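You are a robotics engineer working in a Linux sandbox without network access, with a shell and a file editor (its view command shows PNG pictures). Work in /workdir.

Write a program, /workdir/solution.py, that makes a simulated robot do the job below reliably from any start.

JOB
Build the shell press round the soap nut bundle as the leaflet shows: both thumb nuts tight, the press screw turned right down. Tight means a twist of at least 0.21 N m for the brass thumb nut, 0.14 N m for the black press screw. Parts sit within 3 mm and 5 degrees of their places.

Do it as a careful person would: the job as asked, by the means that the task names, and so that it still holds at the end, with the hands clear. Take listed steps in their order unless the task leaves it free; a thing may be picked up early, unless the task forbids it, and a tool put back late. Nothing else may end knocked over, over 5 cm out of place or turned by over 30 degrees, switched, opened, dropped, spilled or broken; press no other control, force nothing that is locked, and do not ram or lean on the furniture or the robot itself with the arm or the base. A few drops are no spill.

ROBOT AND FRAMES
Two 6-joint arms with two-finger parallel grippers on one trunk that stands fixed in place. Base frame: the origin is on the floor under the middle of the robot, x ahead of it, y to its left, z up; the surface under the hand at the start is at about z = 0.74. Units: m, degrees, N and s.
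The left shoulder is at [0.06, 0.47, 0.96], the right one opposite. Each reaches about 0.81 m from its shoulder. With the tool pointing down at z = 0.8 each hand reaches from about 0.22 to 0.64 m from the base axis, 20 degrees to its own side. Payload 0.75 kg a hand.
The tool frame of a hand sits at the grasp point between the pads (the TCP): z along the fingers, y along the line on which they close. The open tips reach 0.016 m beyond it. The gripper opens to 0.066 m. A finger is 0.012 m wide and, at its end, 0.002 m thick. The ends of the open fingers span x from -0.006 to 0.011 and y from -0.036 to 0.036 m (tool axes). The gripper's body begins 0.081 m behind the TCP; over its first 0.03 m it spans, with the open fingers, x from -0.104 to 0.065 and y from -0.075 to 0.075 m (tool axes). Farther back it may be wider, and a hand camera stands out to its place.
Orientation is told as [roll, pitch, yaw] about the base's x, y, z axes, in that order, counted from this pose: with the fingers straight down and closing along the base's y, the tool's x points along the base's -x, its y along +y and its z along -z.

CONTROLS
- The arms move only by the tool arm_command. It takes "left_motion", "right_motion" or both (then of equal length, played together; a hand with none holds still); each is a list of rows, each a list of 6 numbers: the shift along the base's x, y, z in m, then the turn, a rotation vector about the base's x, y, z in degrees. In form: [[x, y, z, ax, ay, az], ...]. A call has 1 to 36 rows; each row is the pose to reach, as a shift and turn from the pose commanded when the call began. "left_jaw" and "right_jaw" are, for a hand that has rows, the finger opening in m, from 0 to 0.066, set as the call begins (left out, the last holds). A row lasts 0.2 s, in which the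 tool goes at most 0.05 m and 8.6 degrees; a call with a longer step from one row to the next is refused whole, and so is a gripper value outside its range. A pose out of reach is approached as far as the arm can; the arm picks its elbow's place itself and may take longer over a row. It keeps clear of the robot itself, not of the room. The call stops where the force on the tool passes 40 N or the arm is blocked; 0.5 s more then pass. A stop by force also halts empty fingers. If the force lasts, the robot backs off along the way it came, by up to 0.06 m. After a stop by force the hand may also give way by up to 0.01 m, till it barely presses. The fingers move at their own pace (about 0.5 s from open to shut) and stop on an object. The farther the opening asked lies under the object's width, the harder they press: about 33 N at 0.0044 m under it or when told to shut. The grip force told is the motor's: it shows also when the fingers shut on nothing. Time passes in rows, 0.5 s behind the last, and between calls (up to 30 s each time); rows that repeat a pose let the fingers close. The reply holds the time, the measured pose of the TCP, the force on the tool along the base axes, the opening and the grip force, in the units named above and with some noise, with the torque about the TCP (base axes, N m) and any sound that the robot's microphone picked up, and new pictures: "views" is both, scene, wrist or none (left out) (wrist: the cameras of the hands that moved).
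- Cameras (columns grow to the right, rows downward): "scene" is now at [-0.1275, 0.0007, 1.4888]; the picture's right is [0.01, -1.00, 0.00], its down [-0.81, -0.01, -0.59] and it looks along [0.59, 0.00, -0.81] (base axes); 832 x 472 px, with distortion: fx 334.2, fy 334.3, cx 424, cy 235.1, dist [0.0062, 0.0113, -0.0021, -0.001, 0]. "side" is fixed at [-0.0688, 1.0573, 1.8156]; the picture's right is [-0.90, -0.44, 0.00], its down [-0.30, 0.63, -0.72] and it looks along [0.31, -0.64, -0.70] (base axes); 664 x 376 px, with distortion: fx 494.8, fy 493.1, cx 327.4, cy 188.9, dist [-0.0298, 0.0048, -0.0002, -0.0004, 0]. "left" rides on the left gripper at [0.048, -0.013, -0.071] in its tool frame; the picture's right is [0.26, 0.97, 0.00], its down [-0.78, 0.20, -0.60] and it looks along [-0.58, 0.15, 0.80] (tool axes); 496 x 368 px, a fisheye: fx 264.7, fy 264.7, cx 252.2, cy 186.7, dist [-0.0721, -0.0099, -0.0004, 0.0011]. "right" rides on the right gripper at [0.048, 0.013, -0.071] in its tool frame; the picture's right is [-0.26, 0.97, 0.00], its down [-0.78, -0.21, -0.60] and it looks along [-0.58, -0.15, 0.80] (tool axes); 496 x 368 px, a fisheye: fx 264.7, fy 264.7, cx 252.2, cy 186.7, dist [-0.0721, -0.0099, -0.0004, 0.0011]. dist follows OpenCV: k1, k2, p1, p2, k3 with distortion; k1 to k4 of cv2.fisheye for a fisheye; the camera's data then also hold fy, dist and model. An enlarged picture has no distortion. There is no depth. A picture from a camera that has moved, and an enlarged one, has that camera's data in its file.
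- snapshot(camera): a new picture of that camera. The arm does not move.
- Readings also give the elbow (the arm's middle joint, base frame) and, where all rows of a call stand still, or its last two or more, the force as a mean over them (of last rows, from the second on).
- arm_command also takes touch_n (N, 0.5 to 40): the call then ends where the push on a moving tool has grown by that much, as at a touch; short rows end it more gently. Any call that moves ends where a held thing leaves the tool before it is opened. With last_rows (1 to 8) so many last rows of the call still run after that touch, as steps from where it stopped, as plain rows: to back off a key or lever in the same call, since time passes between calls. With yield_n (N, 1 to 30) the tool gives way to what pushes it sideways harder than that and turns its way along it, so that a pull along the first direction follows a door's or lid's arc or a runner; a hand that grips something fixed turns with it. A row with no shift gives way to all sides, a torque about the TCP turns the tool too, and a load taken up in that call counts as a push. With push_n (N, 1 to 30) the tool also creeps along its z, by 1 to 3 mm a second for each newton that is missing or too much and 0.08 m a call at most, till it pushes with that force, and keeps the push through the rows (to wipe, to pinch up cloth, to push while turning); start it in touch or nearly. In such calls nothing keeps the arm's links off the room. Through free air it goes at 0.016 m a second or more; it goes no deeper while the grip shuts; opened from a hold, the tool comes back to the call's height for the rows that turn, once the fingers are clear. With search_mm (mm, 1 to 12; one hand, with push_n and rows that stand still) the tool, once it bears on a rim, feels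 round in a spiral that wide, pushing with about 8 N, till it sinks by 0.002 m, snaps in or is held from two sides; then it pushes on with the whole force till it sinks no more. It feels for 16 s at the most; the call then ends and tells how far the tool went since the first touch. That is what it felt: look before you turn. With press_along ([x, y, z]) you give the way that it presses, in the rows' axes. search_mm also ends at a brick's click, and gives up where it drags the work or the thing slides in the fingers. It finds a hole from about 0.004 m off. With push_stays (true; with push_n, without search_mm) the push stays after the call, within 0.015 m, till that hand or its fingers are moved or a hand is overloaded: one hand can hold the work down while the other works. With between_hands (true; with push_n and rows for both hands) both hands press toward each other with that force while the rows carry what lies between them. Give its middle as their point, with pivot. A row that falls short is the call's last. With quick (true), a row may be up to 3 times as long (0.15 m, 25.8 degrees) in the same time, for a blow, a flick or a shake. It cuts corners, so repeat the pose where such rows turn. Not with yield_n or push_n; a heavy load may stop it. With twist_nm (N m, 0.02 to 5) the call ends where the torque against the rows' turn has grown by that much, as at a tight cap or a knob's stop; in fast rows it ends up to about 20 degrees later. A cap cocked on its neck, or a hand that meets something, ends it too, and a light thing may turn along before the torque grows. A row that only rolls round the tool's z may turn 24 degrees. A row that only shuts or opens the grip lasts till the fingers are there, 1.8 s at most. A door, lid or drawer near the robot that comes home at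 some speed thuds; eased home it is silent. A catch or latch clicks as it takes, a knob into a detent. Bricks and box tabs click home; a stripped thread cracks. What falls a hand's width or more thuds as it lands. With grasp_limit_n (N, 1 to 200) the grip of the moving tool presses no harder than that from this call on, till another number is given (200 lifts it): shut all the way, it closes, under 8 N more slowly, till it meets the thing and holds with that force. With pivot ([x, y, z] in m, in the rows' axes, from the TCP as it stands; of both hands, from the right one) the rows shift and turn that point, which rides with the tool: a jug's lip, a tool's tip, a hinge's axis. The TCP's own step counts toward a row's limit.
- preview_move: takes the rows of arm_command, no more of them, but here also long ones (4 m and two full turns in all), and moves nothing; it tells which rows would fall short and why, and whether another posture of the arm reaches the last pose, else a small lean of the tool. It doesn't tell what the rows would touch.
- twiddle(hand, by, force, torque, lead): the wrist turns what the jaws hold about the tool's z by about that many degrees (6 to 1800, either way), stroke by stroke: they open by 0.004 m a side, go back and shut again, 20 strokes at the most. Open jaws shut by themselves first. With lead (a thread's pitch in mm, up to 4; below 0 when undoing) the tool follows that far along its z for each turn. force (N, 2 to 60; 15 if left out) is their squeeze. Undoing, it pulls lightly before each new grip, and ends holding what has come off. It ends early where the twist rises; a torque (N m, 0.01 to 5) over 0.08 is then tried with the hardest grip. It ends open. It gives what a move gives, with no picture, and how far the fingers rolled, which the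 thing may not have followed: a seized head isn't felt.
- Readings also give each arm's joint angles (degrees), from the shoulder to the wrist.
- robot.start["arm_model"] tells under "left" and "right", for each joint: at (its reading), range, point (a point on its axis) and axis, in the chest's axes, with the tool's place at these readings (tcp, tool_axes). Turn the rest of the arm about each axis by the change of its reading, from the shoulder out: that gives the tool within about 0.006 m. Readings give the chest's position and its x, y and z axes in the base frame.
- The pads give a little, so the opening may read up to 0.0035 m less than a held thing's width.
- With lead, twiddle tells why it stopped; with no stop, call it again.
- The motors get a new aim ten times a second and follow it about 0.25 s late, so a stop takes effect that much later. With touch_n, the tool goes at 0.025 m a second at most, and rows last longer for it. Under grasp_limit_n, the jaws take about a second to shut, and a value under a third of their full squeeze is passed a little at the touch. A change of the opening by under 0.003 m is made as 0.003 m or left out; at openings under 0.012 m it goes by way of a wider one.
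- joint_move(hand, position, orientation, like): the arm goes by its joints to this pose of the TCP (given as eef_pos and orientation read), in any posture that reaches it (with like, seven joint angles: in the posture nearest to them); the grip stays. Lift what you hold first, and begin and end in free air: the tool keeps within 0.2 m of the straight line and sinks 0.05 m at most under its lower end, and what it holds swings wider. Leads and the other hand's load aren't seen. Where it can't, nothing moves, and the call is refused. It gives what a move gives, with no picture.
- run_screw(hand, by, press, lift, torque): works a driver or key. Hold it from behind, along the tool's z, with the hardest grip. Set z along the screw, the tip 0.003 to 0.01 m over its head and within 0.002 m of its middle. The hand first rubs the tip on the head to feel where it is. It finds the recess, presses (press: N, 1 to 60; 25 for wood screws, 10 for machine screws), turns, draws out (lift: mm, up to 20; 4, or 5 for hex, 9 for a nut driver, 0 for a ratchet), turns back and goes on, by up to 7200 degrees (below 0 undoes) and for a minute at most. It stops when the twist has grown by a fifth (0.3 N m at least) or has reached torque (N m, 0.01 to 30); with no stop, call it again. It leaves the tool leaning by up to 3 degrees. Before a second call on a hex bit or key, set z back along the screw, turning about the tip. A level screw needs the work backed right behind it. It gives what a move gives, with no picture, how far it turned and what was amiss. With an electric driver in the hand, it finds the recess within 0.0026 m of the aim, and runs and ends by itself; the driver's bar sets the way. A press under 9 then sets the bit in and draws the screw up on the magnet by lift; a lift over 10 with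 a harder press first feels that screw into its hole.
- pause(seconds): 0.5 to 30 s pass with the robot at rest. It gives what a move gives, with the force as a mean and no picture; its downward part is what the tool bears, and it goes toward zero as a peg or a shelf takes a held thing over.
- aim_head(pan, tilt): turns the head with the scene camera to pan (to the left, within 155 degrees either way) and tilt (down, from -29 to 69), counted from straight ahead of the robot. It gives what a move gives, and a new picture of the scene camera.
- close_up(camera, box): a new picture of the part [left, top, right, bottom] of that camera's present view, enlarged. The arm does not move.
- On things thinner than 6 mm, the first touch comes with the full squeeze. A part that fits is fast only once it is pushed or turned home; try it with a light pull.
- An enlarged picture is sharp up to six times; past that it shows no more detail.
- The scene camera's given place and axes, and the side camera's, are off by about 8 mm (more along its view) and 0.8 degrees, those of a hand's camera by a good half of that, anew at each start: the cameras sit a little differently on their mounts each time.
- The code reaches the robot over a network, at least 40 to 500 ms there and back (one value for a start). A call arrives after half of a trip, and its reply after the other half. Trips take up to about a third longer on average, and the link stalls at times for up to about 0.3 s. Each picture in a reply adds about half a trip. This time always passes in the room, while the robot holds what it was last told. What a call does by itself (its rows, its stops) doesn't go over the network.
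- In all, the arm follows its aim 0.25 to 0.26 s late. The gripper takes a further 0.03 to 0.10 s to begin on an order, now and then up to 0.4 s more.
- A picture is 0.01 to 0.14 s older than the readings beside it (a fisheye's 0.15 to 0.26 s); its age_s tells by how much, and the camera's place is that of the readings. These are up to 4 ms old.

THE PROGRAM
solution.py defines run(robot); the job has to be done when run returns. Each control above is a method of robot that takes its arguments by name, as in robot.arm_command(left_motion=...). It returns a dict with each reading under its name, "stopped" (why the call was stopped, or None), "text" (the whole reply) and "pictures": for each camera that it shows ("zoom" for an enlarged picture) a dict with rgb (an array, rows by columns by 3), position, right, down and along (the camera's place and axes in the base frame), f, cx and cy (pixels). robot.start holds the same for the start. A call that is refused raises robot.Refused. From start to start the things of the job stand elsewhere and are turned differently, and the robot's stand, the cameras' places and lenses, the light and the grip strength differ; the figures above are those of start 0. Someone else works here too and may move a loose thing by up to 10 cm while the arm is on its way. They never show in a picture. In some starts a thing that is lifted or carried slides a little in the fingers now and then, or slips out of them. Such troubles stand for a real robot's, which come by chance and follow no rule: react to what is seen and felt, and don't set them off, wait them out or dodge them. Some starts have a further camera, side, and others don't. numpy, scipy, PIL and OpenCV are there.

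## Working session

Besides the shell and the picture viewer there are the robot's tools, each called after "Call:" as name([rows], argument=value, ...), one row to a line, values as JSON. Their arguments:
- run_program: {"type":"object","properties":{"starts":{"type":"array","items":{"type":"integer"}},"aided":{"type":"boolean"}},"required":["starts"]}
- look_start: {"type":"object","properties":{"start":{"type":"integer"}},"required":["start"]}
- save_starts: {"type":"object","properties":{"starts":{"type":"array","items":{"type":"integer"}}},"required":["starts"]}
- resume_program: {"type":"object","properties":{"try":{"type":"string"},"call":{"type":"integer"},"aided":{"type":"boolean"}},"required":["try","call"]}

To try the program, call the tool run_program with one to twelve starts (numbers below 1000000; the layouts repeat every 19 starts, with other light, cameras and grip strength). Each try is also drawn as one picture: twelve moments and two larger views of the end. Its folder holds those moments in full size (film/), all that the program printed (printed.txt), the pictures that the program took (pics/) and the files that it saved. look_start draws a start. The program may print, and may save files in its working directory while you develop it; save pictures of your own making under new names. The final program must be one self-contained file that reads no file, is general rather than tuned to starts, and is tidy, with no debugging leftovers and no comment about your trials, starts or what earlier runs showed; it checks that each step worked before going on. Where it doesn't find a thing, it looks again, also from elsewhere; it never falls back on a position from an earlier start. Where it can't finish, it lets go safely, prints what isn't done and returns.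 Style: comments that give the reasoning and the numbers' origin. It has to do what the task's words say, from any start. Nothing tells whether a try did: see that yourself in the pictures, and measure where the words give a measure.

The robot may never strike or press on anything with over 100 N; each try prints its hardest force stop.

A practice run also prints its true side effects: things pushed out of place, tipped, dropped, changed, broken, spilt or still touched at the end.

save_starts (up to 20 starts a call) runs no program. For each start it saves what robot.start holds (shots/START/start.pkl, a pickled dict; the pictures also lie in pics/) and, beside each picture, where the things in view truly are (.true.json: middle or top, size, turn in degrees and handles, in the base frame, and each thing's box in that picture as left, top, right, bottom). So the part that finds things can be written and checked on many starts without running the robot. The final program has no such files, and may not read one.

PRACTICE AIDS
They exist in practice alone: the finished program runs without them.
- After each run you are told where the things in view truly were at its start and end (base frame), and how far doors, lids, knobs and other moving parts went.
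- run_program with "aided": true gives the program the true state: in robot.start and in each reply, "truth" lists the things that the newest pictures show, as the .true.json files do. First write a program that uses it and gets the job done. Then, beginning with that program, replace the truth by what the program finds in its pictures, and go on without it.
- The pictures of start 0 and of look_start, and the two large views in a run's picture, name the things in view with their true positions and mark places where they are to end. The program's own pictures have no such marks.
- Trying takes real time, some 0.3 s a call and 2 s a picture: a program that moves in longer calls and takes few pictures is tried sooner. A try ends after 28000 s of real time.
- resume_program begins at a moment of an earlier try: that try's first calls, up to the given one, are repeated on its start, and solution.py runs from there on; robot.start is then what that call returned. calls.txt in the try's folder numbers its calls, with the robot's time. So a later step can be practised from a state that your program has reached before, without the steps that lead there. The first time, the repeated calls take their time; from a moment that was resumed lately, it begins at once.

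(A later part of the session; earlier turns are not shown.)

```bash
cd /workdir && ls runs/047_start78/pics | grep -v json | tail -120 | tr '\n' ' '; cat mont.py; ls runs/047_start78/film
```

```text
503_right.png 504_zoom.png 510_right.png 511_zoom.png 517_right.png 518_zoom.png 526_right.png 527_zoom.png 532_right.png 533_zoom.png 540_right.png 541_zoom.png 548_right.png 549_zoom.png 554_right.png 555_zoom.png 561_right.png 562_zoom.png 569_right.png 570_zoom.png 575_right.png 576_zoom.png 583_right.png 584_zoom.png 593_right.png 594_zoom.png 602_right.png 603_zoom.png 612_right.png 613_zoom.png 617_right.png 618_zoom.png 620_right.png 621_zoom.png 634_zoom.png 635_zoom.png 636_zoom.png 637_zoom.png 641_right.png 642_zoom.png 648_zoom.png 649_zoom.png 650_zoom.png 651_zoom.png 652_zoom.png 653_zoom.png 654_zoom.png 655_zoom.png 656_zoom.png 658_zoom.png 659_zoom.png 660_zoom.png 663_right.png 664_zoom.png 670_zoom.png 671_zoom.png 672_zoom.png 673_zoom.png 674_zoom.png 675_zoom.png 676_zoom.png 677_zoom.png 678_zoom.png 680_zoom.png 681_zoom.png 682_zoom.png 683_zoom.png 684_zoom.png 685_zoom.png 686_zoom.png 688_left.png 689_zoom.png 692_right.png 693_zoom.png 697_left.png 698_zoom.png 701_right.png 702_zoom.png 705_left.png 706_zoom.png 709_right.png 710_zoom.png 713_left.png 714_zoom.png 718_right.png 719_zoom.png 723_left.png 724_zoom.png 731_zoom.png 732_zoom.png 733_zoom.png 734_zoom.png 735_zoom.png 736_zoom.png 737_zoom.png 738_zoom.png 741_left.png 742_zoom.png 745_right.png 746_zoom.png 749_left.png 750_zoom.png 753_right.png 754_zoom.png 757_left.png 758_zoom.png 762_right.png 763_zoom.png 766_left.png 767_zoom.png 770_right.png 771_zoom.png 777_zoom.png 778_zoom.png 779_zoom.png 780_zoom.png 781_zoom.png 782_zoom.png 783_zoom.png 784_zoom.png import sys,cv2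,numpy as np,glob
def mont(ims,cols,out='/workdir/tmp/m.png',w=None,labels=None):
    ims=[cv2.imread(i) if isinstance(i,str) else i for i in ims]
    if w: ims=[cv2.resize(i,(w,int(i.shape[0]*w/i.shape[1])),interpolation=cv2.INTER_AREA if w<i.shape[1] else cv2.INTER_CUBIC) for i in ims]
    H=max(i.shape[0] for i in ims); W=max(i.shape[1] for i in ims)
    rows=(len(ims)+cols-1)//cols
    M=np.zeros((rows*H,cols*W,3),np.uint8)
    for k,i in enumerate(ims):
        y,x=k//cols*H,k%cols*W
        M[y:y+i.shape[0],x:x+i.shape[1]]=i
        if labels: cv2.putText(M,str(labels[k]),(x+3,y+14),0,.5,(0,255,255),1)
    cv2.imwrite(out,M)
if __name__=='__main__':
    fs=sys.argv[3:]
    mont(fs,int(sys.argv[1]),w=int(sys.argv[2]) or None,labels=[f.split('/')[-1][:-4] for f in fs])
00_0s.png
01_65s.png
02_129s.png
03_191s.png
04_293s.png
05_401s.png
06_616s.png
07_858s.png
08_1057s.png
09_1269s.png
10_1581s.png
11_1856s.png
```

```bash
cd /workdir && wc -l src/*.py && cat src/job.py
```

```text
   224 src/arm.py
   408 src/cell.py
   160 src/eyes.py
   287 src/find.py
   218 src/fit.py
   360 src/geom.py
   471 src/job.py
   136 src/kin.py
   102 src/parts.py
  2366 total


# ----------------------------------------------------------------------------
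# The job
# ----------------------------------------------------------------------------

SPIN = 160 * DEG  # a stroke on a thread runs from -SPIN to SPIN; the last joint ends at 180 degrees
FULL_GRIP = 200   # the value of grasp_limit_n that lifts the limit


class Job:
    """The steps of the leaflet."""

    def __init__(self, robot):
        self.motion = Motion(robot)
        self.arms = self.motion.arms
        self.cell = Cell(self.arms)
        self.eyes = Eyes(self.motion, self.cell)

    # Moving about

    @staticmethod
    def rest_pose(arm):
        """In front of the shoulder, out of the head camera's view of the table."""
        return pose((0.25, -0.5 * arm.side, 1.05), DOWN)

    def at_rest(self, arm):
        return np.linalg.norm(arm.hand.position - self.rest_pose(arm)[:3, 3]) < 0.05

    def park(self, arms):
        for arm in arms:
            if not self.at_rest(arm):
                self.travel(arm, self.rest_pose(arm))

    def make_way_for(self, arm):
        self.park([other for other in self.arms if other is not arm])

    def travel(self, arm, T, opening=None):
        path = self.cell.route(arm, T, max(arm.opening, opening or 0))
        self.motion.follow({arm: path}, speed=0.7 if arm.held else 1.0, jaws=opening, hold=2)
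        self.check_hold(arm)

    def shift(self, arm, way):
        """A short straight move that gives way towards the shoulder where the arm's reach ends.
        Stretched out with the heavy bridge, the arm stays up to 25 mm short at first, and is sent on."""
        T = arm.linkage.drawn_in(shifted(arm.hand.pose, way), 0.985)
        for _ in range(3):
            self.motion.move(arm, T, speed=0.3, hold=2)
            if T[2, 3] - arm.hand.position[2] < 12 * MM:
                break

    def settle(self, arm, T, within, point=PAD, tries=5):
        """Brings a point of the hand to its place at T; within is the miss allowed along each tool axis in mm."""
        self.motion.move(arm, T, speed=0.3, hold=1)
        for number in range(tries):
            if arm.miss(T, within, point) < 1 + 0.15 * number:
                break
            self.motion.peck(arm, T, -T[:3, 2] * 5 * MM)

    @staticmethod
    def check_hold(arm):
        if arm.held and not arm.grips(arm.held):
            part = arm.let_go()
            part.lose()
            raise Setback('the %s is not in the %s hand' % (part.name, arm.name))

    def overview(self):
        self.park(self.arms)
        self.eyes.survey()

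    def prepare(self):
        for arm in self.arms:
            self.motion.anchor(arm)
        self.motion.follow({arm: [arm.joints_for(self.rest_pose(arm))] for arm in self.arms}, jaws=45 * MM, hold=3)
        for arm in self.arms:
            self.eyes.calibrate(arm)
        self.eyes.survey()

    # Step 1: the frame

    def bring_frame(self, margin=18 * MM):
        frame = self.cell.frame
        for _ in range(6):
            if self.cell.frame_in_place(margin):
                frame.pose = pose((*frame.position[:2], TABLE), about_z(heading(frame.pose[:, 0])))
                return
            self.park(self.arms)
            ways, stages = self.cell.plan_drag()
            self.take_posts(ways)
            self.drag(ways, stages)
            self.leave_posts(list(ways))
            self.overview()
        raise Setback('the frame does not come to where the arms can work on it')

    def take_posts(self, ways):
        frame = self.cell.frame
        for arm, way in ways.items():
            self.travel(arm, post_grip(frame.pose, arm, *way) @ pose((0, 0, -80 * MM)), 40 * MM)
            self.eyes.look(arm, frame)
            self.motion.move(arm, post_grip(frame.pose, arm, *way) @ pose((0, 0, -40 * MM)), speed=0.5, hold=2)
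            self.eyes.look(arm, frame)
            self.settle(arm, post_grip(frame.pose, arm, *way), (3, 2, 3))
        self.motion.jaws(ways, 0.0)
        if not self.on_posts(ways):
            raise Setback('a hand missed its post')

    @staticmethod
    def on_posts(arms):
        return all(11 * MM < arm.opening < 17 * MM for arm in arms)  # a post is 14 mm thick

    def drag(self, ways, stages):
        """Slides the frame along the stages as far as these grips go. The soft arms trail their command, so they
        are led by an imagined frame that is moved on by what the real one still lacks."""
        cell, frame, steered = self.cell, self.cell.frame, len(ways) == 2
        start = led = frame.pose
        offsets = {arm: arm.hand.position - post_grip(start, arm, *way)[:3, 3] for arm, way in ways.items()}

        def to_go(T):
            return np.linalg.norm((stages[-1] - T)[:2, 3])

        def headings():
            return np.array([heading(frame.pose[:3, :3].T @ arm.hand.axis) for arm in ways])

        first = headings()
        for number in range(24 if steered else 3):
            aim = next((T for T in stages if to_go(T) < to_go(frame.pose) - 20 * MM), stages[-1])
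            lack, lead = difference(aim, frame.pose), difference(led, frame.pose)
            if to_go(frame.pose) < 5 * MM and abs(lack[5]) < 5 * DEG or np.linalg.norm(lead[:2]) > 35 * MM:
                break
            share = 30 * MM / max(np.linalg.norm(lack[:2]), 37 * MM)
            turn = np.clip(0.8 * lack[5], -18 * DEG - lead[5], 18 * DEG - lead[5]) * steered
            step = np.r_[lack[:2] * share, -lead[2], 0, 0, turn]
            led, real = nudged(led, step), nudged(frame.pose, step)
            if number and not (cell.hands_apart(real, ways, 6 * MM) and all(
                    cell.can_hold(real, arm, way, 6 * MM) and arm.strain(post_grip(led, arm, *way)) < math.inf
                    for arm, way in ways.items())):
                break
            try:
                self.motion.follow({arm: arm.straight(shifted(post_grip(led, arm, *way), offsets[arm]))
                                    for arm, way in ways.items()}, speed=0.3, touching=True)
            except Setback:  # a post has slipped out, or the frame has met something: look again
                break
            posts = {way[0]: arm.hand.position - 3 * MM * arm.hand.axis - offsets[arm] for arm, way in ways.items()}
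            axes = about_z(heading(posts[1] - posts[-1])) if steered else start[:3, :3]
            middle = np.mean([at - post * POST * axes[:, 0] for post, at in posts.items()], axis=0)
            frame.pose = pose((*middle[:2], surface([cell.board], middle)), axes)
            # A post that turns between the pads rolls towards the tips, by 5 mm in 40 degrees.
            if not self.on_posts(ways) or np.abs(wrap(headings() - first)).max() > 35 * DEG:
                break

    def leave_posts(self, arms):
        self.motion.relax(arms)
        self.motion.jaws(arms, 40 * MM)
        self.motion.follow({arm: arm.straight(arm.hand.pose @ pose((0, 0, -60 * MM))) for arm in arms}, speed=0.5)

    # Steps 2 to 9: taking the parts and putting them in

    def seek(self, part):
        """Looks for a missing part again from the head, and then from each side of the table with the hands."""
        self.overview()
        for (y, turn), arm in itertools.product(((-0.15, 0), (-0.15, 50), (-0.35, 0), (-0.4, 70)), self.arms):
            if part.found:
                break
            self.make_way_for(arm)
            self.travel(arm, pose((0.26, arm.side * y, 1.02), tool_axes(arm.side * turn * DEG)), Arm.OPEN)
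            with contextlib.suppress(Setback):  # too little that is known shows from there
                self.eyes.survey_from(arm)
        if not part.found:
            raise Setback('the %s is nowhere in sight' % part.name)

    def pick(self, arm, part, grasp, T):
        """Takes the part with the hand at about T. Returns False if from close by it lies otherwise than planned."""
        planned, clear = T @ inv(grasp), part.depth(grasp)

        def grip(back=0.0):
            return part.like(part.pose, planned) @ grasp @ pose((0, 0, -back))

        self.make_way_for(arm)
        self.travel(arm, grip(clear + 36 * MM), part.opening(grasp))
        self.eyes.look(arm, part)
        if angle_between(part.axis, planned[:3, 2]) > 12 * DEG:
            return False
        self.motion.move(arm, grip(clear + 3 * MM), speed=0.4, hold=2)
        self.eyes.look(arm, part)
        spare = (part.opening(grasp) - part.width(grasp)) / 2 / MM
        if arm.miss(grip(clear), (5, spare / 3, 10)) > 1:
            self.settle(arm, grip(clear), (3, spare / 3, 4))
        self.settle(arm, grip(), (1.6, 2, 1.5))
        self.motion.jaws([arm], 0.0)
        arm.take(part)
        self.check_hold(arm)
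        self.shift(arm, UP * 35 * MM)
        self.check_hold(arm)
        return True

    @staticmethod
    def hand_for(arm, place, planned):
        """The hand's pose, turned as planned, that brings the held part to the place."""
        part = arm.held
        return part.like(place, planned @ part.local) @ inv(part.local)

    def set_down(self, arm, place, planned):
        def at(height):
            return shifted(self.hand_for(arm, place, planned), UP * height)

        self.travel(arm, at(25 * MM))
        with contextlib.suppress(Setback):  # the soft arm also finds the table unseen
            self.eyes.look(arm)
        self.settle(arm, at(6 * MM), (3, 3, 3))
        self.motion.move(arm, at(-3 * MM), speed=0.1, touching=True, hold=1)
        part = self.release(arm)
        if place[2, 2] > 0.99:
            part.pose = pose((*part.position[:2], place[2, 3]), swing(part.axis, UP) @ part.pose[:3, :3])
            self.eyes.look(arm, part)
        else:  # let go tilted, it has dropped one way or the other
            part.lose()

    def release(self, arm):
        self.check_hold(arm)
        self.motion.relax([arm])
        part = arm.let_go()
        self.open_and_leave(arm, part)
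        return part

    def open_and_leave(self, arm, part):
        self.motion.jaws([arm], part.width(arm.grasp_on(part)) + 14 * MM)
        self.shift(arm, -arm.hand.axis * (part.depth(arm.grasp_on(part)) + 22 * MM))

    @staticmethod
    def viewpoint(arm, part, T):
        """T, or for the bridge, which hides the frame from straight above, a pose that looks past its edge."""
        return arm.linkage.drawn_in(T @ pose((0, -arm.side * 30 * MM, 0)), 0.985) if part.name == 'bridge' else T

    def line_up(self, arm, planned):
        """Holds the part a little over its mate and looks at both. Returns the hand's pose for fitting it,
        which is another than planned if the part has swung in the fingers."""
        cell, part = self.cell, arm.held
        seat, rise = cell.fitting(part)
        for _ in range(3):
            above = self.hand_for(arm, cell.seat(part, part.entry + 14 * MM), planned)
            self.travel(arm, self.viewpoint(arm, part, above))
            self.eyes.look(arm)
            if angle_between(self.hand_for(arm, seat, planned)[:3, 2], planned[:3, 2]) < 5 * DEG:
                return planned
            cost, planned = cell.best_grip(arm, part, seat, arm.grasp_on(part), rise)
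            if cost == math.inf:
                break
        raise Setback('the %s sits too crooked in the hand' % part.name)

    def insert(self, arm, planned):
        """Brings the held part over its seat and into its mate, trying again where it lands on the rim."""
        cell, part = self.cell, arm.held
        within = 0.9, 0.9, 2.5  # the fits have about 1 mm of play

        def at(height):
            return self.hand_for(arm, shifted(cell.seat(part), np.r_[aside, height]), planned)

        def press(height, speed=0.1):
            self.motion.move(arm, at(height), speed=speed, touching=True, hold=1)
            self.check_hold(arm)
            return cell.off_seat(part)[:2]

        for number in range(10):
            # From the fourth try on, the aim goes round by the golden angle.
            aside = (number > 2) * 1.1 * MM * np.array([math.cos(2.4 * number), math.sin(2.4 * number)])
            if number % 3 == 0:
                planned = self.line_up(arm, planned)
            self.settle(arm, at(part.entry + 4 * MM), within, part.local[:3, 3], tries=3)
            if number % 3 == 0 and part.name != 'bridge':
                self.eyes.look(arm)
                if arm.miss(at(part.entry + 3 * MM), (0.9, 0.9, 4), part.local[:3, 3]) > 1:
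                    self.settle(arm, at(part.entry + 3 * MM), within, part.local[:3, 3], tries=3)
            sideways, height = press(max(part.entry - 8 * MM, part.let_go - 5 * MM))
            if part.name == 'nut':  # it sinks only 1.5 mm onto its stud, but cannot stay on top if this well centred
                if height < part.entry - 1.2 * MM or height < part.entry + 0.5 * MM and sideways < 1.1 * MM:
                    return
            elif height < part.entry - 3 * MM:
                depth = part.entry - part.let_go
                if depth > 7 * MM:
                    height = press(part.let_go - (0 if part.name == 'bundle' else 4 * MM), speed=0.15)[1]
                if height < part.let_go + max(depth / 4, 3 * MM):
                    return
        raise Setback('the %s does not go into its place' % part.name)

    def check_placed(self, arm, part):
        """Looks whether the part sits on its seat, or on the start of its thread."""
        if part.name == 'bridge':
            self.motion.move(arm, self.viewpoint(arm, part, arm.hand.pose), speed=0.3, hold=2)
        part.hang_on(self.cell.frame)
        try:
            self.eyes.look(arm, part)
            part.placed = self.cell.sits(part, part.stays)
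        finally:
            if not part.placed:
                part.hang_on(None)
        return part.placed

    def hover(self, part):
        """Brings an open hand upright over the part on the frame."""
        arm, T = self.cell.plan_over_seat(part)
        self.make_way_for(arm)
        self.travel(arm, shifted(T, UP * (part.depth(part.grasp()) + 16 * MM)), part.across + 16 * MM)
        return arm

    def bring(self, part):
        for _ in range(8):
            if not part.found:
                self.seek(part)
            if part.strayed and np.linalg.norm(self.cell.off_seat(part)[:2]) < part.stays + 8 * MM:
                with contextlib.suppress(Setback):  # dropped onto its seat, it may sit well as it is
                    if self.check_placed(self.hover(part), part):
                        return
            arm, grasp, T, place, planned = self.cell.plan(part)
            if not self.pick(arm, part, grasp, T):
                continue
            if place is not None:
                self.set_down(arm, place, planned)
                continue
            self.insert(arm, planned)
            self.release(arm)
            if part.name == 'bundle':  # it has fallen the last of the way
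                part.pose = self.cell.seat(part)
            if self.check_placed(arm, part):
                return
        raise Setback('the %s does not come to sit right' % part.name)

    # Steps 8 and 9: the threads

    def take_hold(self, arm, part, spin, force):
        """Opens, turns the hand to spin, and takes the part where it has got to on its thread."""
        self.motion.roll(arm, spin, 23 * DEG, wait=3, jaws=part.across + 16 * MM)
        self.eyes.look(arm, part)
        grasp = part.grasp()
        T = part.like(pose(part.position), arm.hand.pose @ inv(grasp)) @ grasp
        if arm.miss(T, (1.5, 2.5, 2.2)) > 1:
            self.settle(arm, T, (1.5, 2.5, 2.2))
        self.motion.jaws([arm], 0.0, force)
        if not arm.grips(part):
            raise Setback('the hand has missed the %s' % part.name)

    def run_down(self, arm, part):
        """Turns the part, stroke by stroke, till it bears. The grip is light, so that the pads slip first there."""
        heights = []
        for _ in range(20):
            self.take_hold(arm, part, -SPIN, 17)
            # The arm stands alike at each look, so its own readings best tell how far the part has come down.
            heights.append(apply(arm.read @ inv(arm.hand.pose), part.position)[2])
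            near = self.cell.off_seat(part)[1] < 3.5 * MM
            part.captive |= near or heights[0] - heights[-1] > 1.5 * MM
            # Three strokes make 3.3 mm on the nuts' thread and 4.7 mm on the screw's.
            if len(heights) > 3 and heights[-4] - heights[-1] < 1.2 * MM:
                if near:  # it bears, but the pads slip before the twist shows
                    return
                if not part.captive:  # it is to be put on afresh
                    part.placed = part.strayed = False
                    part.hang_on(None)
                raise Setback('the %s does not run on its thread' % part.name)
            # A stop comes 0.25 s late, so the strokes are slower where the seat may come.
            stopped = self.motion.roll(arm, SPIN, (9 if near else 16) * DEG, twist_nm=0.09)
            self.motion.relax([arm])
            if stopped and near:
                return
        raise Setback('the %s does not come to bear' % part.name)

    def wrench(self, arm, part, by, step, **options):
        """Takes the part afresh with the full grip, and turns the hand by so many degrees, step degrees a row.
        Returns whether the twist stopped it, and the twist read at the end."""
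        self.take_hold(arm, part, min(arm.expected[5], 100 * DEG), FULL_GRIP)
        stopped = self.motion.roll(arm, arm.expected[5] + by * DEG, step * DEG, **options)
        twist = arm.twist
        self.motion.relax([arm])
        return stopped, twist

    def tighten(self, arm, part):
        """Twists till the robot has stopped twice at 0.065 N m more than is asked, which covers the wrist's friction.

        From where a part bears, that takes some 20 degrees; in a long turn that slips, the hand rolls off it.
        The pads hold about 0.009 N m for each newton of grip on a nut, so a weak grip slips near the twist asked.
        They hold more in a brisk turn, and under a lasting twist the nut creeps on by about 0.1 degrees a second.
        """
        stops, twists = 0, []
        while len(twists) < 2 + stops:
            stopped, twist = self.wrench(arm, part, 28, 1, twist_nm=part.twist + 0.065)
            stops += stopped
            if stops == 2:
                return
            twists.append(twist)
        if part.name != 'nut' or not stops and max(twists) < 0.11:  # turning freely, it reads up to 0.05
            raise Setback('the %s is not tight yet' % part.name)
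        self.wrench(arm, part, 48, 24)
        for _ in range(4):
            self.wrench(arm, part, 20, 0.2)

    def screw_on(self, part):
        arm = self.hover(part)
        self.run_down(arm, part)
        self.tighten(arm, part)
        self.open_and_leave(arm, part)
        self.eyes.look(arm, part)
        self.motion.anchor(arm)
        if not self.cell.sits(part, 0):
            raise Setback('the %s is not right down' % part.name)

    # The whole

    def fit(self, part):
        self.bring_frame(margin=28 * MM)  # once it is there, it is only fetched back if it has been moved
        if not part.placed:
            self.bring(part)
        if part.twist:
            self.screw_on(part)
        part.bed_down()

    def withdraw(self, arm):
        """Takes a hand away from whatever it was at; only a loose part that it holds comes along."""
        with contextlib.suppress(Setback):
            self.check_hold(arm)
        self.motion.relax([arm])
        if not arm.held:
            self.motion.jaws([arm], arm.opening + 16 * MM)
        self.shift(arm, (UP if arm.held else -arm.hand.axis) * 55 * MM)

    def stand_back(self):
        away = [arm for arm in self.arms if not self.at_rest(arm)]
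        for arm in away:
            self.withdraw(arm)
        self.park(away)
        for arm in away:
            self.motion.anchor(arm)

    def empty_hands(self):
        for arm in self.arms:
            if arm.held:
                self.set_down(arm, *self.cell.plan_put_aside(arm))

    def recover(self):
        """Looks afresh at where everything is, and puts down what a hand still holds."""
        self.stand_back()
        self.eyes.survey()
        self.empty_hands()

    @staticmethod
    def persist(step, recover, attempts=9):
        """Does a step; after a setback, recovers and tries again."""
        for attempt in range(1, attempts + 1):
            try:
                if attempt > 1:
                    recover()
                return step()
            except Setback:
                if attempt == attempts:
                    raise

    def run(self):
        try:
            self.persist(self.prepare, lambda: None)
            self.persist(self.bring_frame, self.recover)
            for part in self.cell.parts:
                self.persist(functools.partial(self.fit, part), self.recover)
        except Setback as setback:
            left = ', '.join(part.name for part in self.cell.parts if not part.fitted)
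            print('The press is not finished: %s. Still to fit: %s.' % (setback, left))
            with contextlib.suppress(Setback):
                self.stand_back()
        for step in (self.empty_hands, lambda: self.park(self.arms)):
            with contextlib.suppress(Setback):
                self.persist(step, self.stand_back)


def run(robot):
    Job(robot).run()
```

```bash
cd /workdir/runs/047_start78/pics && python3 /workdir/mont.py 4 400 617_right.png 618_zoom.png 620_right.png 621_zoom.png 634_zoom.png 635_zoom.png 636_zoom.png 637_zoom.png 641_right.png 642_zoom.png 648_zoom.png 649_zoom.png 650_zoom.png 651_zoom.png 663_right.png 664_zoom.png
```

```text
(no output)
```

View /workdir/tmp/m.png

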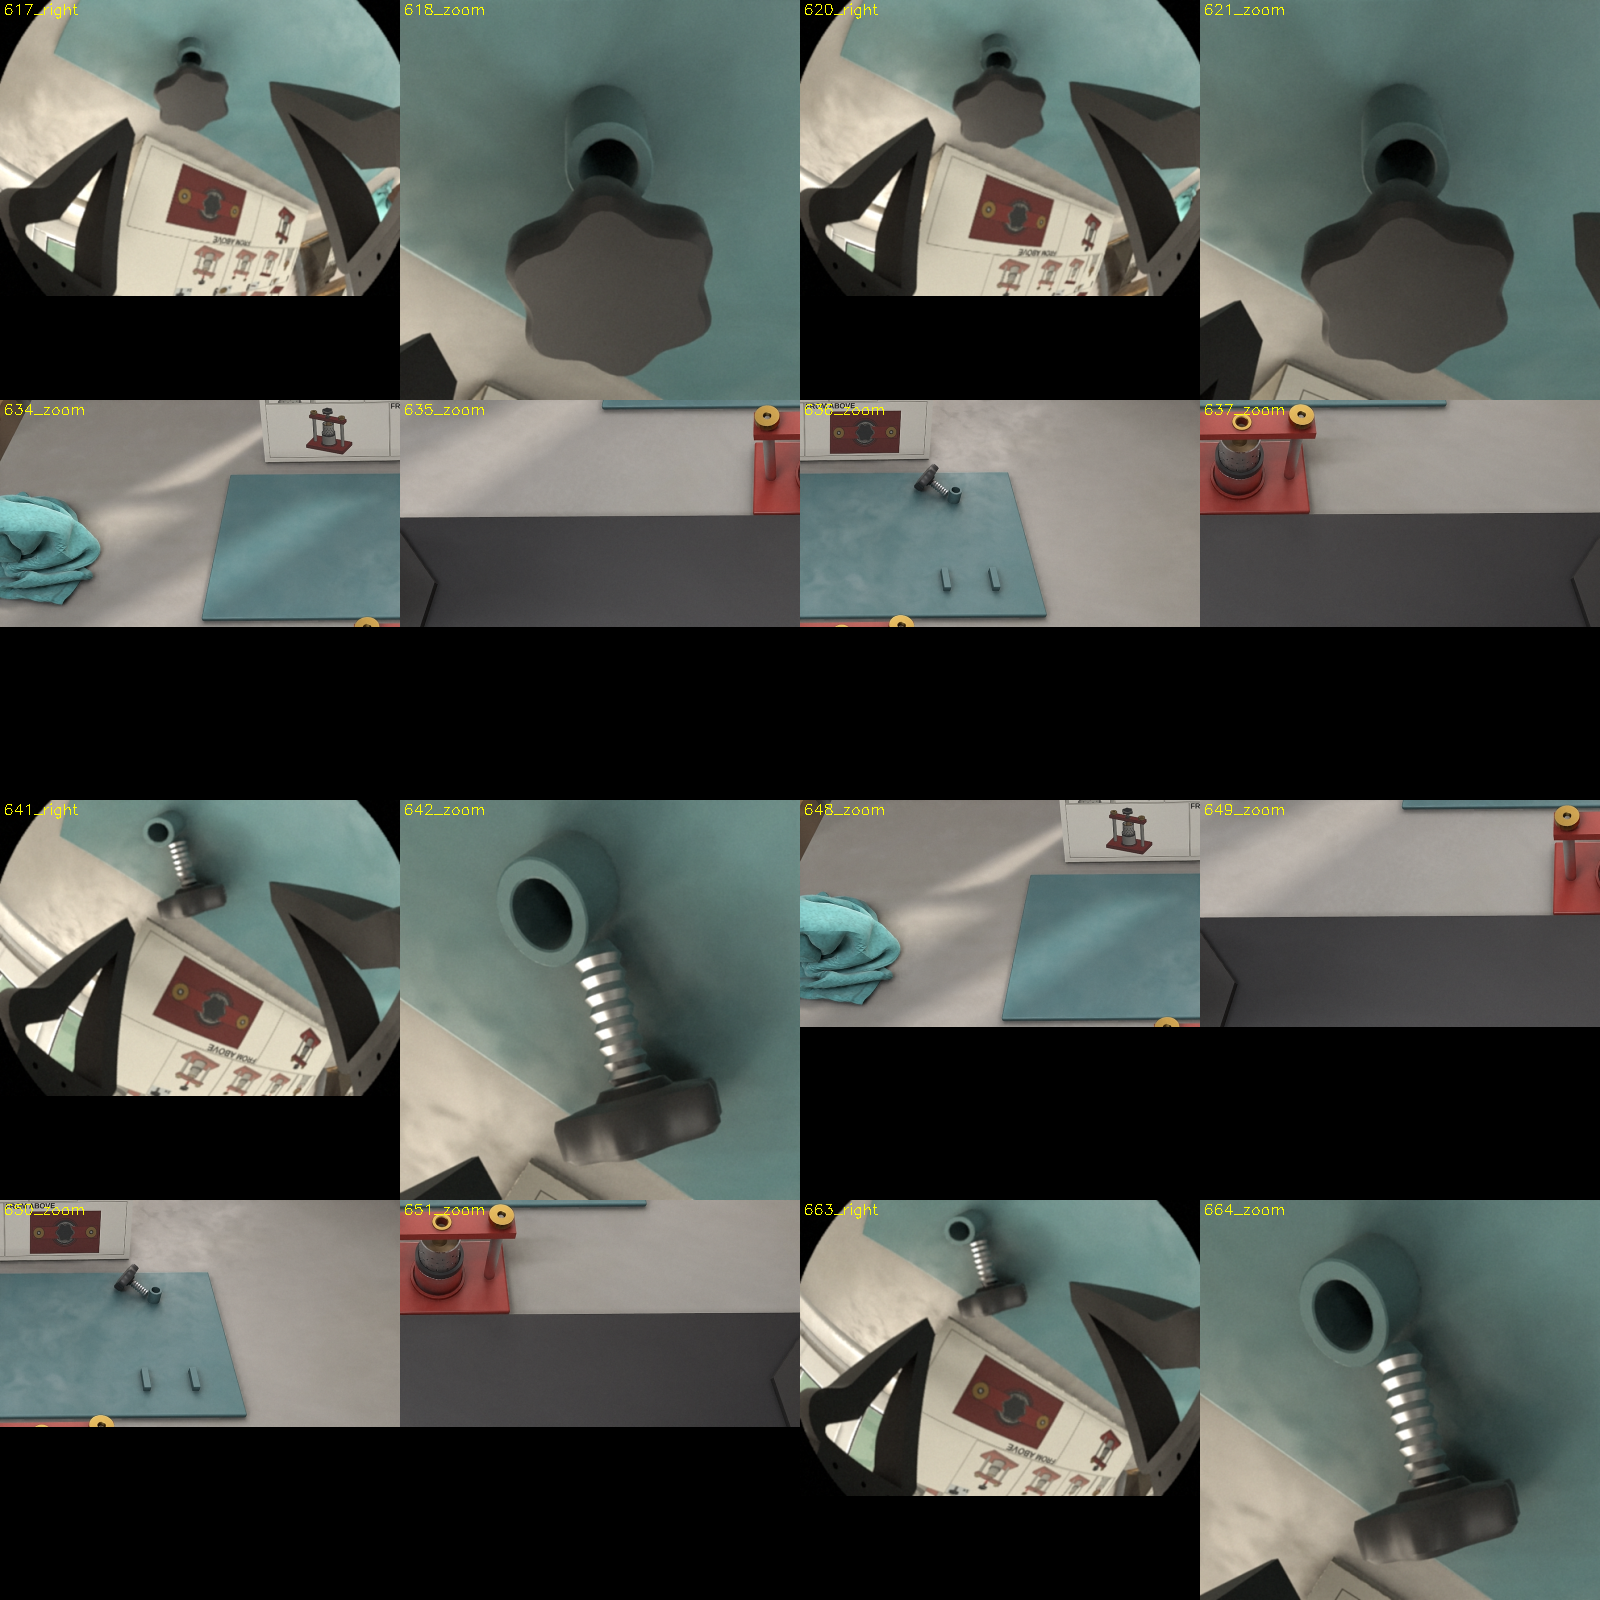

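```bash
cd /workdir && cat src/cell.py
```

```text
# ----------------------------------------------------------------------------
# What is where, and how a hand can get at it
# ----------------------------------------------------------------------------

# Where the frame is delivered, an upright hand does not reach over it. On the strip of table between the robot
# and the board both arms do, and a little to the right of the middle the right one reaches both posts.
STATION = 0.26, -0.04
STAGES = 8  # the frame's way there is checked at so many poses, about 35 mm apart

# Degrees between the tool and a part's axis; the large ones are for a part that has fallen over.
LEANS = [0] + [side * lean for lean in (8, 15, 22, 30, 38, 45, 52, 58, 75, 90, 105, 120, 135, 150, 165)
               for side in (1, -1)]
# The bridge may lie rolled against its rests. Up to 22 degrees askew, the slope of its diagonal, a squeeze rights it.
SKEWS = 0, 10, -10, 18, -18
# Where a full grip is beyond reach or would put a leaning finger on the table, the hand stays back by so many mm.
BACKS = 0, 2.5, 5


class Part(Body):
    """A loose part. Given in mm: its size across and the height where it is gripped, its seat on the frame, and
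    how far above the seat it first meets its mate. lean is how many degrees the tool may lean to fit it,
    and twist how tight it is to be, in N m, if it has a thread."""

    def __init__(self, name, shape, across, grip, seat, entry, lean, twist=0.0):
        super().__init__(name, shape)
        self.across, self.grip, self.entry, self.lean, self.twist = across * MM, grip * MM, entry * MM, lean, twist
        self.seat = pose(np.array(seat) * MM)
        self.any_turn = name != 'bridge'
        self.skews = (0,) if self.any_turn else SKEWS
        self.has_play = self.any_turn and not twist  # on its seat, it may lie a millimetre or two off centre
        # How far above its seat it is let go. The fingers do not fit into the basket with the bundle, and
        # a threaded part only goes on as far as the start of its thread, where it stays.
        self.let_go = {'bundle': 37, 'nut': 7.5, 'screw': 11.5}.get(name, 0) * MM
        self.stays = self.let_go if twist else 0.0
        self.found = False    # its pose is known
        self.strayed = False  # it has been lost since a hand's camera saw it, so it may lie any way up
        self.placed = False   # it sits on its seat or on the start of its thread
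        self.captive = False  # it has been seen to run down its thread
        self.fitted = False

    def grasp(self, lean=0, skew=0, back=0):
        """The tool's pose in the part's axes. The jaws close square to the part's axis, or so many degrees askew;
        then they bear on two of its edges, and go a little deeper to reach the lower one.
        From underneath, the ram's disc covers its stem, and is taken instead."""
        axes = rot([skew * DEG, 0, 0]) @ tool_axes(0, lean * DEG)
        height = 4 * MM if self.name == 'ram' and abs(lean) > 90 else self.grip - abs(skew) / 6 * MM
        return pose(UP * height - axes @ (PAD + UP * back * MM), axes)

    def width(self, grasp):
        by_disc = self.name == 'ram' and apply(grasp, PAD)[2] < 14 * MM
        return 42 * MM if by_disc else self.across

    def opening(self, grasp):
        return min(self.width(grasp) + 24 * MM, Arm.OPEN)

    def depth(self, grasp):
        """How far the fingertips reach past the nearest point of the part, but for the bridge's far ends."""
        return TIP - apply(inv(grasp), self.shape.skin[np.abs(self.shape.skin[:, 0]) < 35 * MM])[:, 2].min()

    def like(self, goal, near):
        """The goal, turned about its axis as close to near as the part's symmetry allows."""
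        turn = heading(goal[:3, :3].T @ swing(near[:3, 2], goal[:3, 2]) @ near[:3, 0])
        return goal @ pose(axes=about_z(turn if self.any_turn else round(turn / math.pi) * math.pi))

    def bed_down(self):
        """Counts the part as fitted: from now on it is known to lie level, at its seat's height."""
        aside = (self.local - self.seat)[:3, 3] * (1, 1, 0) * self.has_play
        self.local, self.fitted = shifted(self.like(self.seat, self.local), aside), True

    def lose(self):
        self.hang_on(None)
        self.found, self.placed, self.strayed = False, False, True


def kit():
    """The parts in the leaflet's order. Each seat is the sum of the heights of what lies under it."""
    nut = nut_shape()
    return [Part('cup', cup_shape(), 59, 32, (0, 0, 16), 5, 22),
            Part('sieve', sieve_shape(), 59, 11.5, (0, 0, 54), 6, 15),
            Part('basket', basket_shape(), 48, 36, (0, 0, 64), 6, 22),
            Part('bundle', bundle_shape(), 39, 16, (0, 0, 64), 48, 15),
            Part('ram', ram_shape(), 18, 24.5, (0, 0, 94), 18, 15),
            Part('bridge', bridge_shape(), 30, 7, (0, 0, 129.6), 21, 15),
            Part('nut', nut, 27.6, 9, (66, 0, 141.4), 9.2, 22, twist=0.21),
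            Part('nut', nut, 27.6, 9, (-66, 0, 141.4), 9.2, 22, twist=0.21),
            Part('screw', screw_shape(), 43, 44.5, (0, 0, 125.5), 17.5, 22, twist=0.14)]


def squared(way):
    """How a part that is taken in this way (arm, lean, skew, back) is held once the jaws have righted it."""
    return *way[:2], 0, way[3]


def post_grip(frame, arm, post, height, lean, aside):
    """The hand on a post, leaning away from its shoulder; the post lies well inside the fingertips."""
    at = apply(frame, (post * POST, 0, height))
    return pose(at, tool_axes(heading(at - arm.linkage.shoulder) + aside, lean)) @ pose((0, 0, 3 * MM))


class Cell:
    """The things on the table and the arms among them."""

    def __init__(self, arms):
        self.arms = arms
        self.board, self.frame, self.parts = Body('board', board_shape()), Body('frame', frame_shape()), kit()
        self.leaflet = Body('leaflet', Shape().block((-240, 180, 0), (240, 400, 350)), parent=self.board)
        stands = Shape().block((161, -103, 8), (239, -67, 18)).tube(0, 10, 8, 30, (200, 80))
        self.stands = Body('stands', stands, parent=self.board)
        # The table, and the box round the arms' base plate that the robot keeps its hands out of. preview_move
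        # shows that box to end at x = 168 and z = 840; the rest is for the error of the arms' readings.
        self.room = Body('room', Shape().block((-500, -1000, 0), (1500, 1000, TABLE / MM))
                         .block((-500, -600, 0), (185, 600, 845)))

    def standing(self):
        """Everything whose place is known and that no hand holds."""
        held = [arm.held for arm in self.arms]
        return [self.board, self.frame] + [part for part in self.parts if part.found and part not in held]

    def scenery(self):
        """Everything that can hide something."""
        return self.standing() + [body for arm in self.arms for body in (*arm.fingers, arm.held) if body]

    def obstacles(self, but=None):
        return [body for body in self.standing()[1:] if body is not but]

    def seat(self, part, above=0.0):
        return shifted(self.frame.pose @ part.seat, UP * above)

    def off_seat(self, part):
        """The part's offset from its seat: sideways, upwards, and the tilt."""
        off = inv(self.seat(part)) @ part.pose
        return np.linalg.norm(off[:2, 3]), off[2, 3], angle_between(off[:3, 2], UP)

    def sits(self, part, above):
        """Whether the part is so far above its seat, within the job's 3 mm and 5 degrees.

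        The bundle need only lie roughly upright in the basket, which centres it within 2.6 mm: the ram cannot sit
        unless it has levelled it. The bridge hides the frame, so a look at it is the less sure; but the studs
        centre it, and the nuts cannot come right down unless it is.
        """
        ease = {'bundle': (3, 3, 7), 'bridge': (2, 2.5, 1)}.get(part.name, 1)
        sideways, height, tilt = np.array(self.off_seat(part)) / ease
        return math.hypot(sideways, height - above) < 2.8 * MM and tilt < 4.5 * DEG

    # Clearances

    def gaps(self, bodies, obstacles):
        """The clearance of each of the bodies from the fixtures (first) and from each of the obstacles."""
        table = []
        for body in bodies:
            fixed = min(other.shape.distance(apply(inv(other.pose) @ body.pose, body.shape.skin))
                        for other in (self.room, self.board, self.leaflet))
            table.append([fixed] + [gap(body, other) for other in obstacles])
        return np.array(table)

    def crowding(self, arm, T, way, opening, obstacles, leeway=0):
        """A cost for how near the hand comes to things at T and on its way there; infinite if it hits them.
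        With a leeway it may come so many mm nearer; the soft arm then slides off what it brushes."""
        worst = np.min([self.gaps(arm.stand_ins(shifted(T, way * share), opening), obstacles)
                        for share in (0, 0.5, 1)], axis=0) / MM
        bulk, fingers = worst[:2], worst[2:]
        if min(bulk.min() - 6, fingers.min() - 0.3) < -leeway:
            return math.inf
        return ((np.maximum(25 - bulk, 0) / 10) ** 2).sum() + ((np.maximum(12 - fingers, 0) / 8) ** 2).sum()

    def route(self, arm, T, opening):
        """Joint angles that take the hand up, over everything and down to T."""
        load = arm.held and (arm.held.shape, arm.held.local)
        other = next(other for other in self.arms if other is not arm)
        obstacles, start = self.obstacles() + other.stand_ins(other.hand.pose, other.opening), arm.hand.pose

        def clearance(path):
            poses = [arm.error.true(arm.linkage.forward(q)) for q in path]
            return min(self.gaps(arm.stand_ins(at, opening, load), obstacles).min() for at in poses)

        wanted = 22 * MM  # a fast move lags and cuts corners by about half of this
        first, last = (min(clearance([q]), wanted) for q in (arm.expected, arm.joints_for(T)))
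        if last < -4 * MM:
            raise Setback('the %s hand has no room where it is to go' % arm.name)
        offers = []
        for height in min(start[2, 3], T[2, 3]) + np.arange(0, 0.3, 0.03):
            up, over = (arm.linkage.drawn_in(shifted(at, UP * max(height - at[2, 3], 0)),
                                             max(arm.linkage.stretch(at), 0.95)) for at in (start, T))
            rising, falling = arm.straight(up), arm.straight(T, over)
            steps = np.linalg.norm(difference(over, up) * np.repeat([1, 0.1], 3)) / 0.02
            across = list(np.linspace(rising[-1], arm.joints_for(over), 3 + int(steps))[1:])
            spare = clearance(across) - wanted
            if spare > -15 * MM:
                spare = min(spare, clearance(rising) - first + 3 * MM, clearance(falling) - last + 3 * MM)
            if min(q[4] for q in rising + falling) < min(3 * DEG, arm.expected[4] - 1 * DEG):  # a straight wrist
                spare -= 10 * MM
            offers.append((spare, rising + across + falling))
            if spare > 0:
                break
        spare, path = max(offers, key=lambda offer: offer[0])
        if spare < -12 * MM:
            raise Setback('the %s hand has no clear way' % arm.name)
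        return path

    # Grips on the parts

    def best_grip(self, arm, part, place, grasp, rise=0.0, leeway=0):
        """The cost and pose of the best way for an arm to hold the part at a place: the grasp, at any turn about
        the part's axis. With a rise the part is lowered that far; otherwise the hand comes along its fingers."""
        offers = []
        for turn in np.arange(0, 360, 10 if part.any_turn else 180) * DEG:
            T = place @ pose(axes=about_z(turn)) @ grasp
            way = UP * rise if rise else -T[:3, 2] * 60 * MM
            strain = arm.strain(T) if T[2, 2] < -0.45 else math.inf  # a flatter hand lies on the table
            if strain < math.inf:
                offers.append((max(strain, arm.strain(shifted(T, way))), T, way))
        best, obstacles = (math.inf, None), self.obstacles(but=part)
        for strain, T, way in sorted(offers, key=lambda offer: offer[0]):
            if strain >= best[0]:
                break
            cost = strain + self.crowding(arm, T, way, part.opening(grasp), obstacles, leeway)
            if cost < best[0]:
                best = cost, T
        return best[0] + (angle_between(grasp[:3, 2], -UP) / (20 * DEG)) ** 2, best[1]

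    def grips(self, part, place, ways, **options):
        """The ways (an arm and a grasp's figures) that can hold the part at a place, with their cost and pose.
        A skewed or shallow grip is the less safe one."""
        found = {way: self.best_grip(way[0], part, place, part.grasp(*way[1:]), **options) for way in ways}
        return {way: (cost + abs(way[2]) / 4 + way[3] / 2, T) for way, (cost, T) in found.items() if cost < math.inf}

    def ways(self, most, skews=(0,), backs=(0,)):
        return [way for way in itertools.product(self.arms, LEANS, skews, backs) if abs(way[1]) <= most]

    def picks(self, part):
        """The eight best ways to take the part as it lies."""
        ways = self.ways(180 if part.any_turn else 45, part.skews, BACKS)
        grips = self.grips(part, part.pose, ways) or self.grips(part, part.pose, ways, leeway=3)
        return dict(sorted(grips.items(), key=lambda item: item[1][0])[:8])

    def fitting(self, part):
        """Where the part is let go on the frame, and from how far above that it comes."""
        return self.seat(part, part.let_go), part.entry - part.let_go + 10 * MM

    def free_places(self, part):
        """Flat places where the part can stand clear of everything else, the roomiest and nearest first."""
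        middle, others = self.board.position, self.obstacles(but=part) + [self.stands]
        offers = []
        for xy in grid((STATION[0], middle[1] - 0.28), (middle[0] + 0.06, middle[1] + 0.28), 35 * MM):
            for axes in [np.eye(3)] if part.any_turn else [about_z(a * DEG) for a in (0, 45, 90, 135)]:
                trial = Body('trial', part.shape, pose(stood([self.board], part.shape, axes, xy), axes))
                skin = apply(trial.pose, part.shape.skin)
                within = inside(self.board, skin)
                astride = within.min() < 8 * MM and within.max() > -8 * MM
                under_beam = skin[:, 0].min() < 0.225
                room = 0 if astride or under_beam else min(gap(trial, other, 0.06) for other in others)
                if room > 25 * MM:
                    offers.append((np.linalg.norm(xy - (0.36, 0)) / 0.15 - min(room, 0.06) / 0.02, trial.pose))
        return [T for _, T in sorted(offers, key=lambda offer: offer[0])]

    @staticmethod
    def joined(picks, downs, place, further=0.0):
        """The offers to take a part by one of the picks and to let it go by the same grip."""
        return [(cost + downs[squared(way)][0] + further, way, T, place, downs[squared(way)][1])
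                for way, (cost, T) in picks.items() if squared(way) in downs]

    def stopovers(self, part, picks, places, tilt, onward_ways):
        """Offers to set the part down so many degrees tilted, where another grip can take it on.

        From under 45 degrees a part drops back onto its foot, but for the screw, whose foot is its tip.
        """
        offers, count = [], 0
        for upright, turn in itertools.product(places, range(0, 360, 30) if 0 < tilt < 180 else [0]):
            axes = rot(about_z(turn * DEG)[:, 1] * tilt * DEG) @ upright[:3, :3]
            place = pose(stood([self.board], part.shape, axes, upright[:2, 3]), axes)
            rest = upright if tilt < 45 else place
            drop = apply(place, part.shape.middle)[2] - apply(rest, part.shape.middle)[2]
            downs = self.grips(part, place, set(map(squared, picks))) if drop < 15 * MM else {}
            onward = downs and self.grips(part, rest, onward_ways)
            if onward:
                count += 1
                further = drop / (3 * MM) + min(cost for cost, _ in onward.values())
                offers += self.joined(picks, downs, place, further)
            if count == 12:
                break
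        return offers

    def plan(self, part):
        """How to move the part next: arm, grasp, the hand's pose at the part, the part's next place (None for
        its seat) and the hand's pose there. If no one grip serves both ends, it is set down in between, as
        nearly upright as the wrist can turn it."""
        seat, rise = self.fitting(part)
        fits = self.grips(part, seat, self.ways(part.lean), rise=rise)
        direct = [way for way in self.ways(part.lean, part.skews) if squared(way) in fits]
        offers = self.joined(self.grips(part, part.pose, direct), fits, None)
        if fits and not offers:
            picks = self.picks(part)
            places = self.free_places(part) if picks else []
            tilts = {'bridge': [12, 20], 'screw': [66, 90, 180]}.get(part.name, [20, 40, 70, 90, 100, 180])
            for tilt in [0] + tilts:
                onward = self.ways(tilt - 35) if tilt > 45 else [way for way in fits if abs(way[1]) < 10]
                offers = offers or self.stopovers(part, picks, places[:10] if tilt else places, tilt, onward)
        if not offers:
            raise Setback('no arm can bring the %s to its place' % part.name)
        _, (arm, *figures), *poses = min(offers, key=lambda offer: offer[0])
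        return arm, part.grasp(*figures), *poses

    def plan_put_aside(self, arm):
        """A place for the held part, and the hand's pose there."""
        for tilt, upright in itertools.product((0, 40, 90), self.free_places(arm.held)):
            axes = about_z(heading(upright[:3, 3] - arm.linkage.shoulder)) @ about_y(tilt * DEG)
            place = pose(stood([self.board], arm.held.shape, axes, upright[:2, 3]), axes) if tilt else upright
            cost, T = self.best_grip(arm, arm.held, place, arm.grasp_on(arm.held))
            if cost < math.inf:
                return place, T
        raise Setback('there is no room to put the %s down' % arm.held.name)

    def plan_over_seat(self, part):
        """The arm that stands best upright over the part on the frame, and its hand's pose."""
        grips = self.grips(part, self.seat(part, part.let_go), self.ways(0))
        if not grips:
            raise Setback('no arm reaches over the %s' % part.name)
        (arm, *_), (_, T) = min(grips.items(), key=lambda item: item[1][0])
        return arm, T

    # Dragging the frame

    def frame_in_place(self, margin):
        """Whether the frame is off the board, with its posts abreast, within margin of the places it may be given."""
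        frame = self.frame
        off = np.abs(frame.position[:2] - STATION - (0, 7.5 * MM)) - (0, 22.5 * MM)
        on_board = inside(self.board, apply(frame.pose, frame.shape.skin)).max() > -2 * MM
        return off.max() < margin and abs(frame.pose[0, 0]) * POST < margin and not on_board

    def drag_path(self, post):
        """A cost, and the stages by which the frame comes to its station with this post to the left.
        The path may bow and end a little aside, and the frame may turn early or late, so that it shoves nothing."""
        others = [part for part in self.standing()[2:] if part.parent is None] + [self.stands]
        points = np.vstack([apply(body.pose, body.shape.skin) for body in others])
        offers = []
        for aside, bow, haste in itertools.product((0, 15, -15, 30), (0, 0.12, -0.12, 0.24, -0.24), (1, 0.5, 2)):
            goal = pose((STATION[0], STATION[1] + aside * MM, TABLE), about_z(post * math.pi / 2))
            shift, turn = difference(goal, self.frame.pose).reshape(2, 3)
            stages = [nudged(self.frame.pose, np.r_[shift * s + np.cross(UP, shift) * bow * math.sin(math.pi * s),
                                                    turn * s ** haste]) for s in np.linspace(0, 1, STAGES + 1)[1:]]
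            room = np.array([-inside(Body('trial', self.frame.shape, T), points).max() for T in stages])
            shoving = np.maximum(12 - room / MM, 0) / 6
            cost = shoving.sum() + 4 * shoving[-1] + abs(aside) / 10 + abs(bow) * 8 + (haste != 1) + 8 * abs(turn[2])
            offers.append((cost, stages))
        return min(offers, key=lambda offer: offer[0])

    def post_grips(self, arm, post):
        """The ways for an arm to hold a post of the frame, low down so that dragging does not tip it."""
        grips = []
        for height, lean, aside in itertools.product((70, 82), (24, 30, 37, 45, 55), (0, 12, -12, 24, -24)):
            way = (post, height * MM, lean * DEG, aside * DEG)
            T = post_grip(self.frame.pose, arm, *way)
            strain = max(arm.strain(T), arm.strain(T @ pose((0, 0, -80 * MM))))
            if strain < math.inf:
                crowding = self.crowding(arm, T, -T[:3, 2] * 50 * MM, 40 * MM, self.obstacles())
                grips.append((strain + crowding + (height - 70) / 10, way))
        return [grip for grip in grips if grip[0] < math.inf]

    def can_hold(self, frame, arm, way, margin):
        """Whether, with the frame at that pose, the hand on its post is in reach and clear of things."""
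        T = post_grip(frame, arm, *way)
        if arm.strain(T) == math.inf:
            return False
        now, self.frame.pose = self.frame.pose, frame
        gaps = self.gaps(arm.stand_ins(T, 40 * MM), self.obstacles())
        self.frame.pose = now
        return gaps[:2].min() > margin / 3 and gaps[2:].min() > 0

    @staticmethod
    def hands_apart(frame, ways, margin):
        hands = [arm.stand_ins(post_grip(frame, arm, *way), 40 * MM) for arm, way in ways.items()]
        return len(hands) == 1 or all(gap(a, b) > margin for a, b in itertools.product(*hands))

    def plan_drag(self):
        """The hands' grips on the posts and the frame's stages. Best are two hands that can go all the way;
        one alone cannot steer, and only brings the far post into reach."""
        left, right = self.arms
        grips = {(arm, post): self.post_grips(arm, post) for arm in self.arms for post in (1, -1)}
        offers = []
        for post in (1, -1):
            path_cost, stages = self.drag_path(post)

            def options(arm, held):
                return [(cost, leading(lambda T: self.can_hold(T, arm, way, 12 * MM), stages), {arm: way})
                        for cost, way in grips[arm, held]]

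            lefts, rights = options(left, post), options(right, -post)
            offers += [(path_cost + a + b, min(m, n), {**one, **other}, stages)
                       for a, m, one in lefts for b, n, other in rights]
            offers += [(path_cost + cost + 100, n, ways, stages) for cost, n, ways in lefts + rights]
        # Each stage short of the goal costs 5. The hands' gap to each other can only shorten the way further.
        best = math.inf, None, None
        for cost, count, ways, stages in sorted(offers, key=lambda offer: offer[0] - 5 * offer[1]):
            if cost - 5 * count >= best[0]:
                break
            count = leading(lambda T: self.hands_apart(T, ways, 12 * MM), [self.frame.pose] + stages[:count]) - 1
            if count > 0 and cost - 5 * count < best[0]:
                best = cost - 5 * count, ways, stages
        if best[0] == math.inf:
            raise Setback('no hand reaches a post of the frame')
        return best[1:]


def leading(test, items):
    """How many of the first items pass the test."""
    return len(list(itertools.takewhile(test, items)))
```

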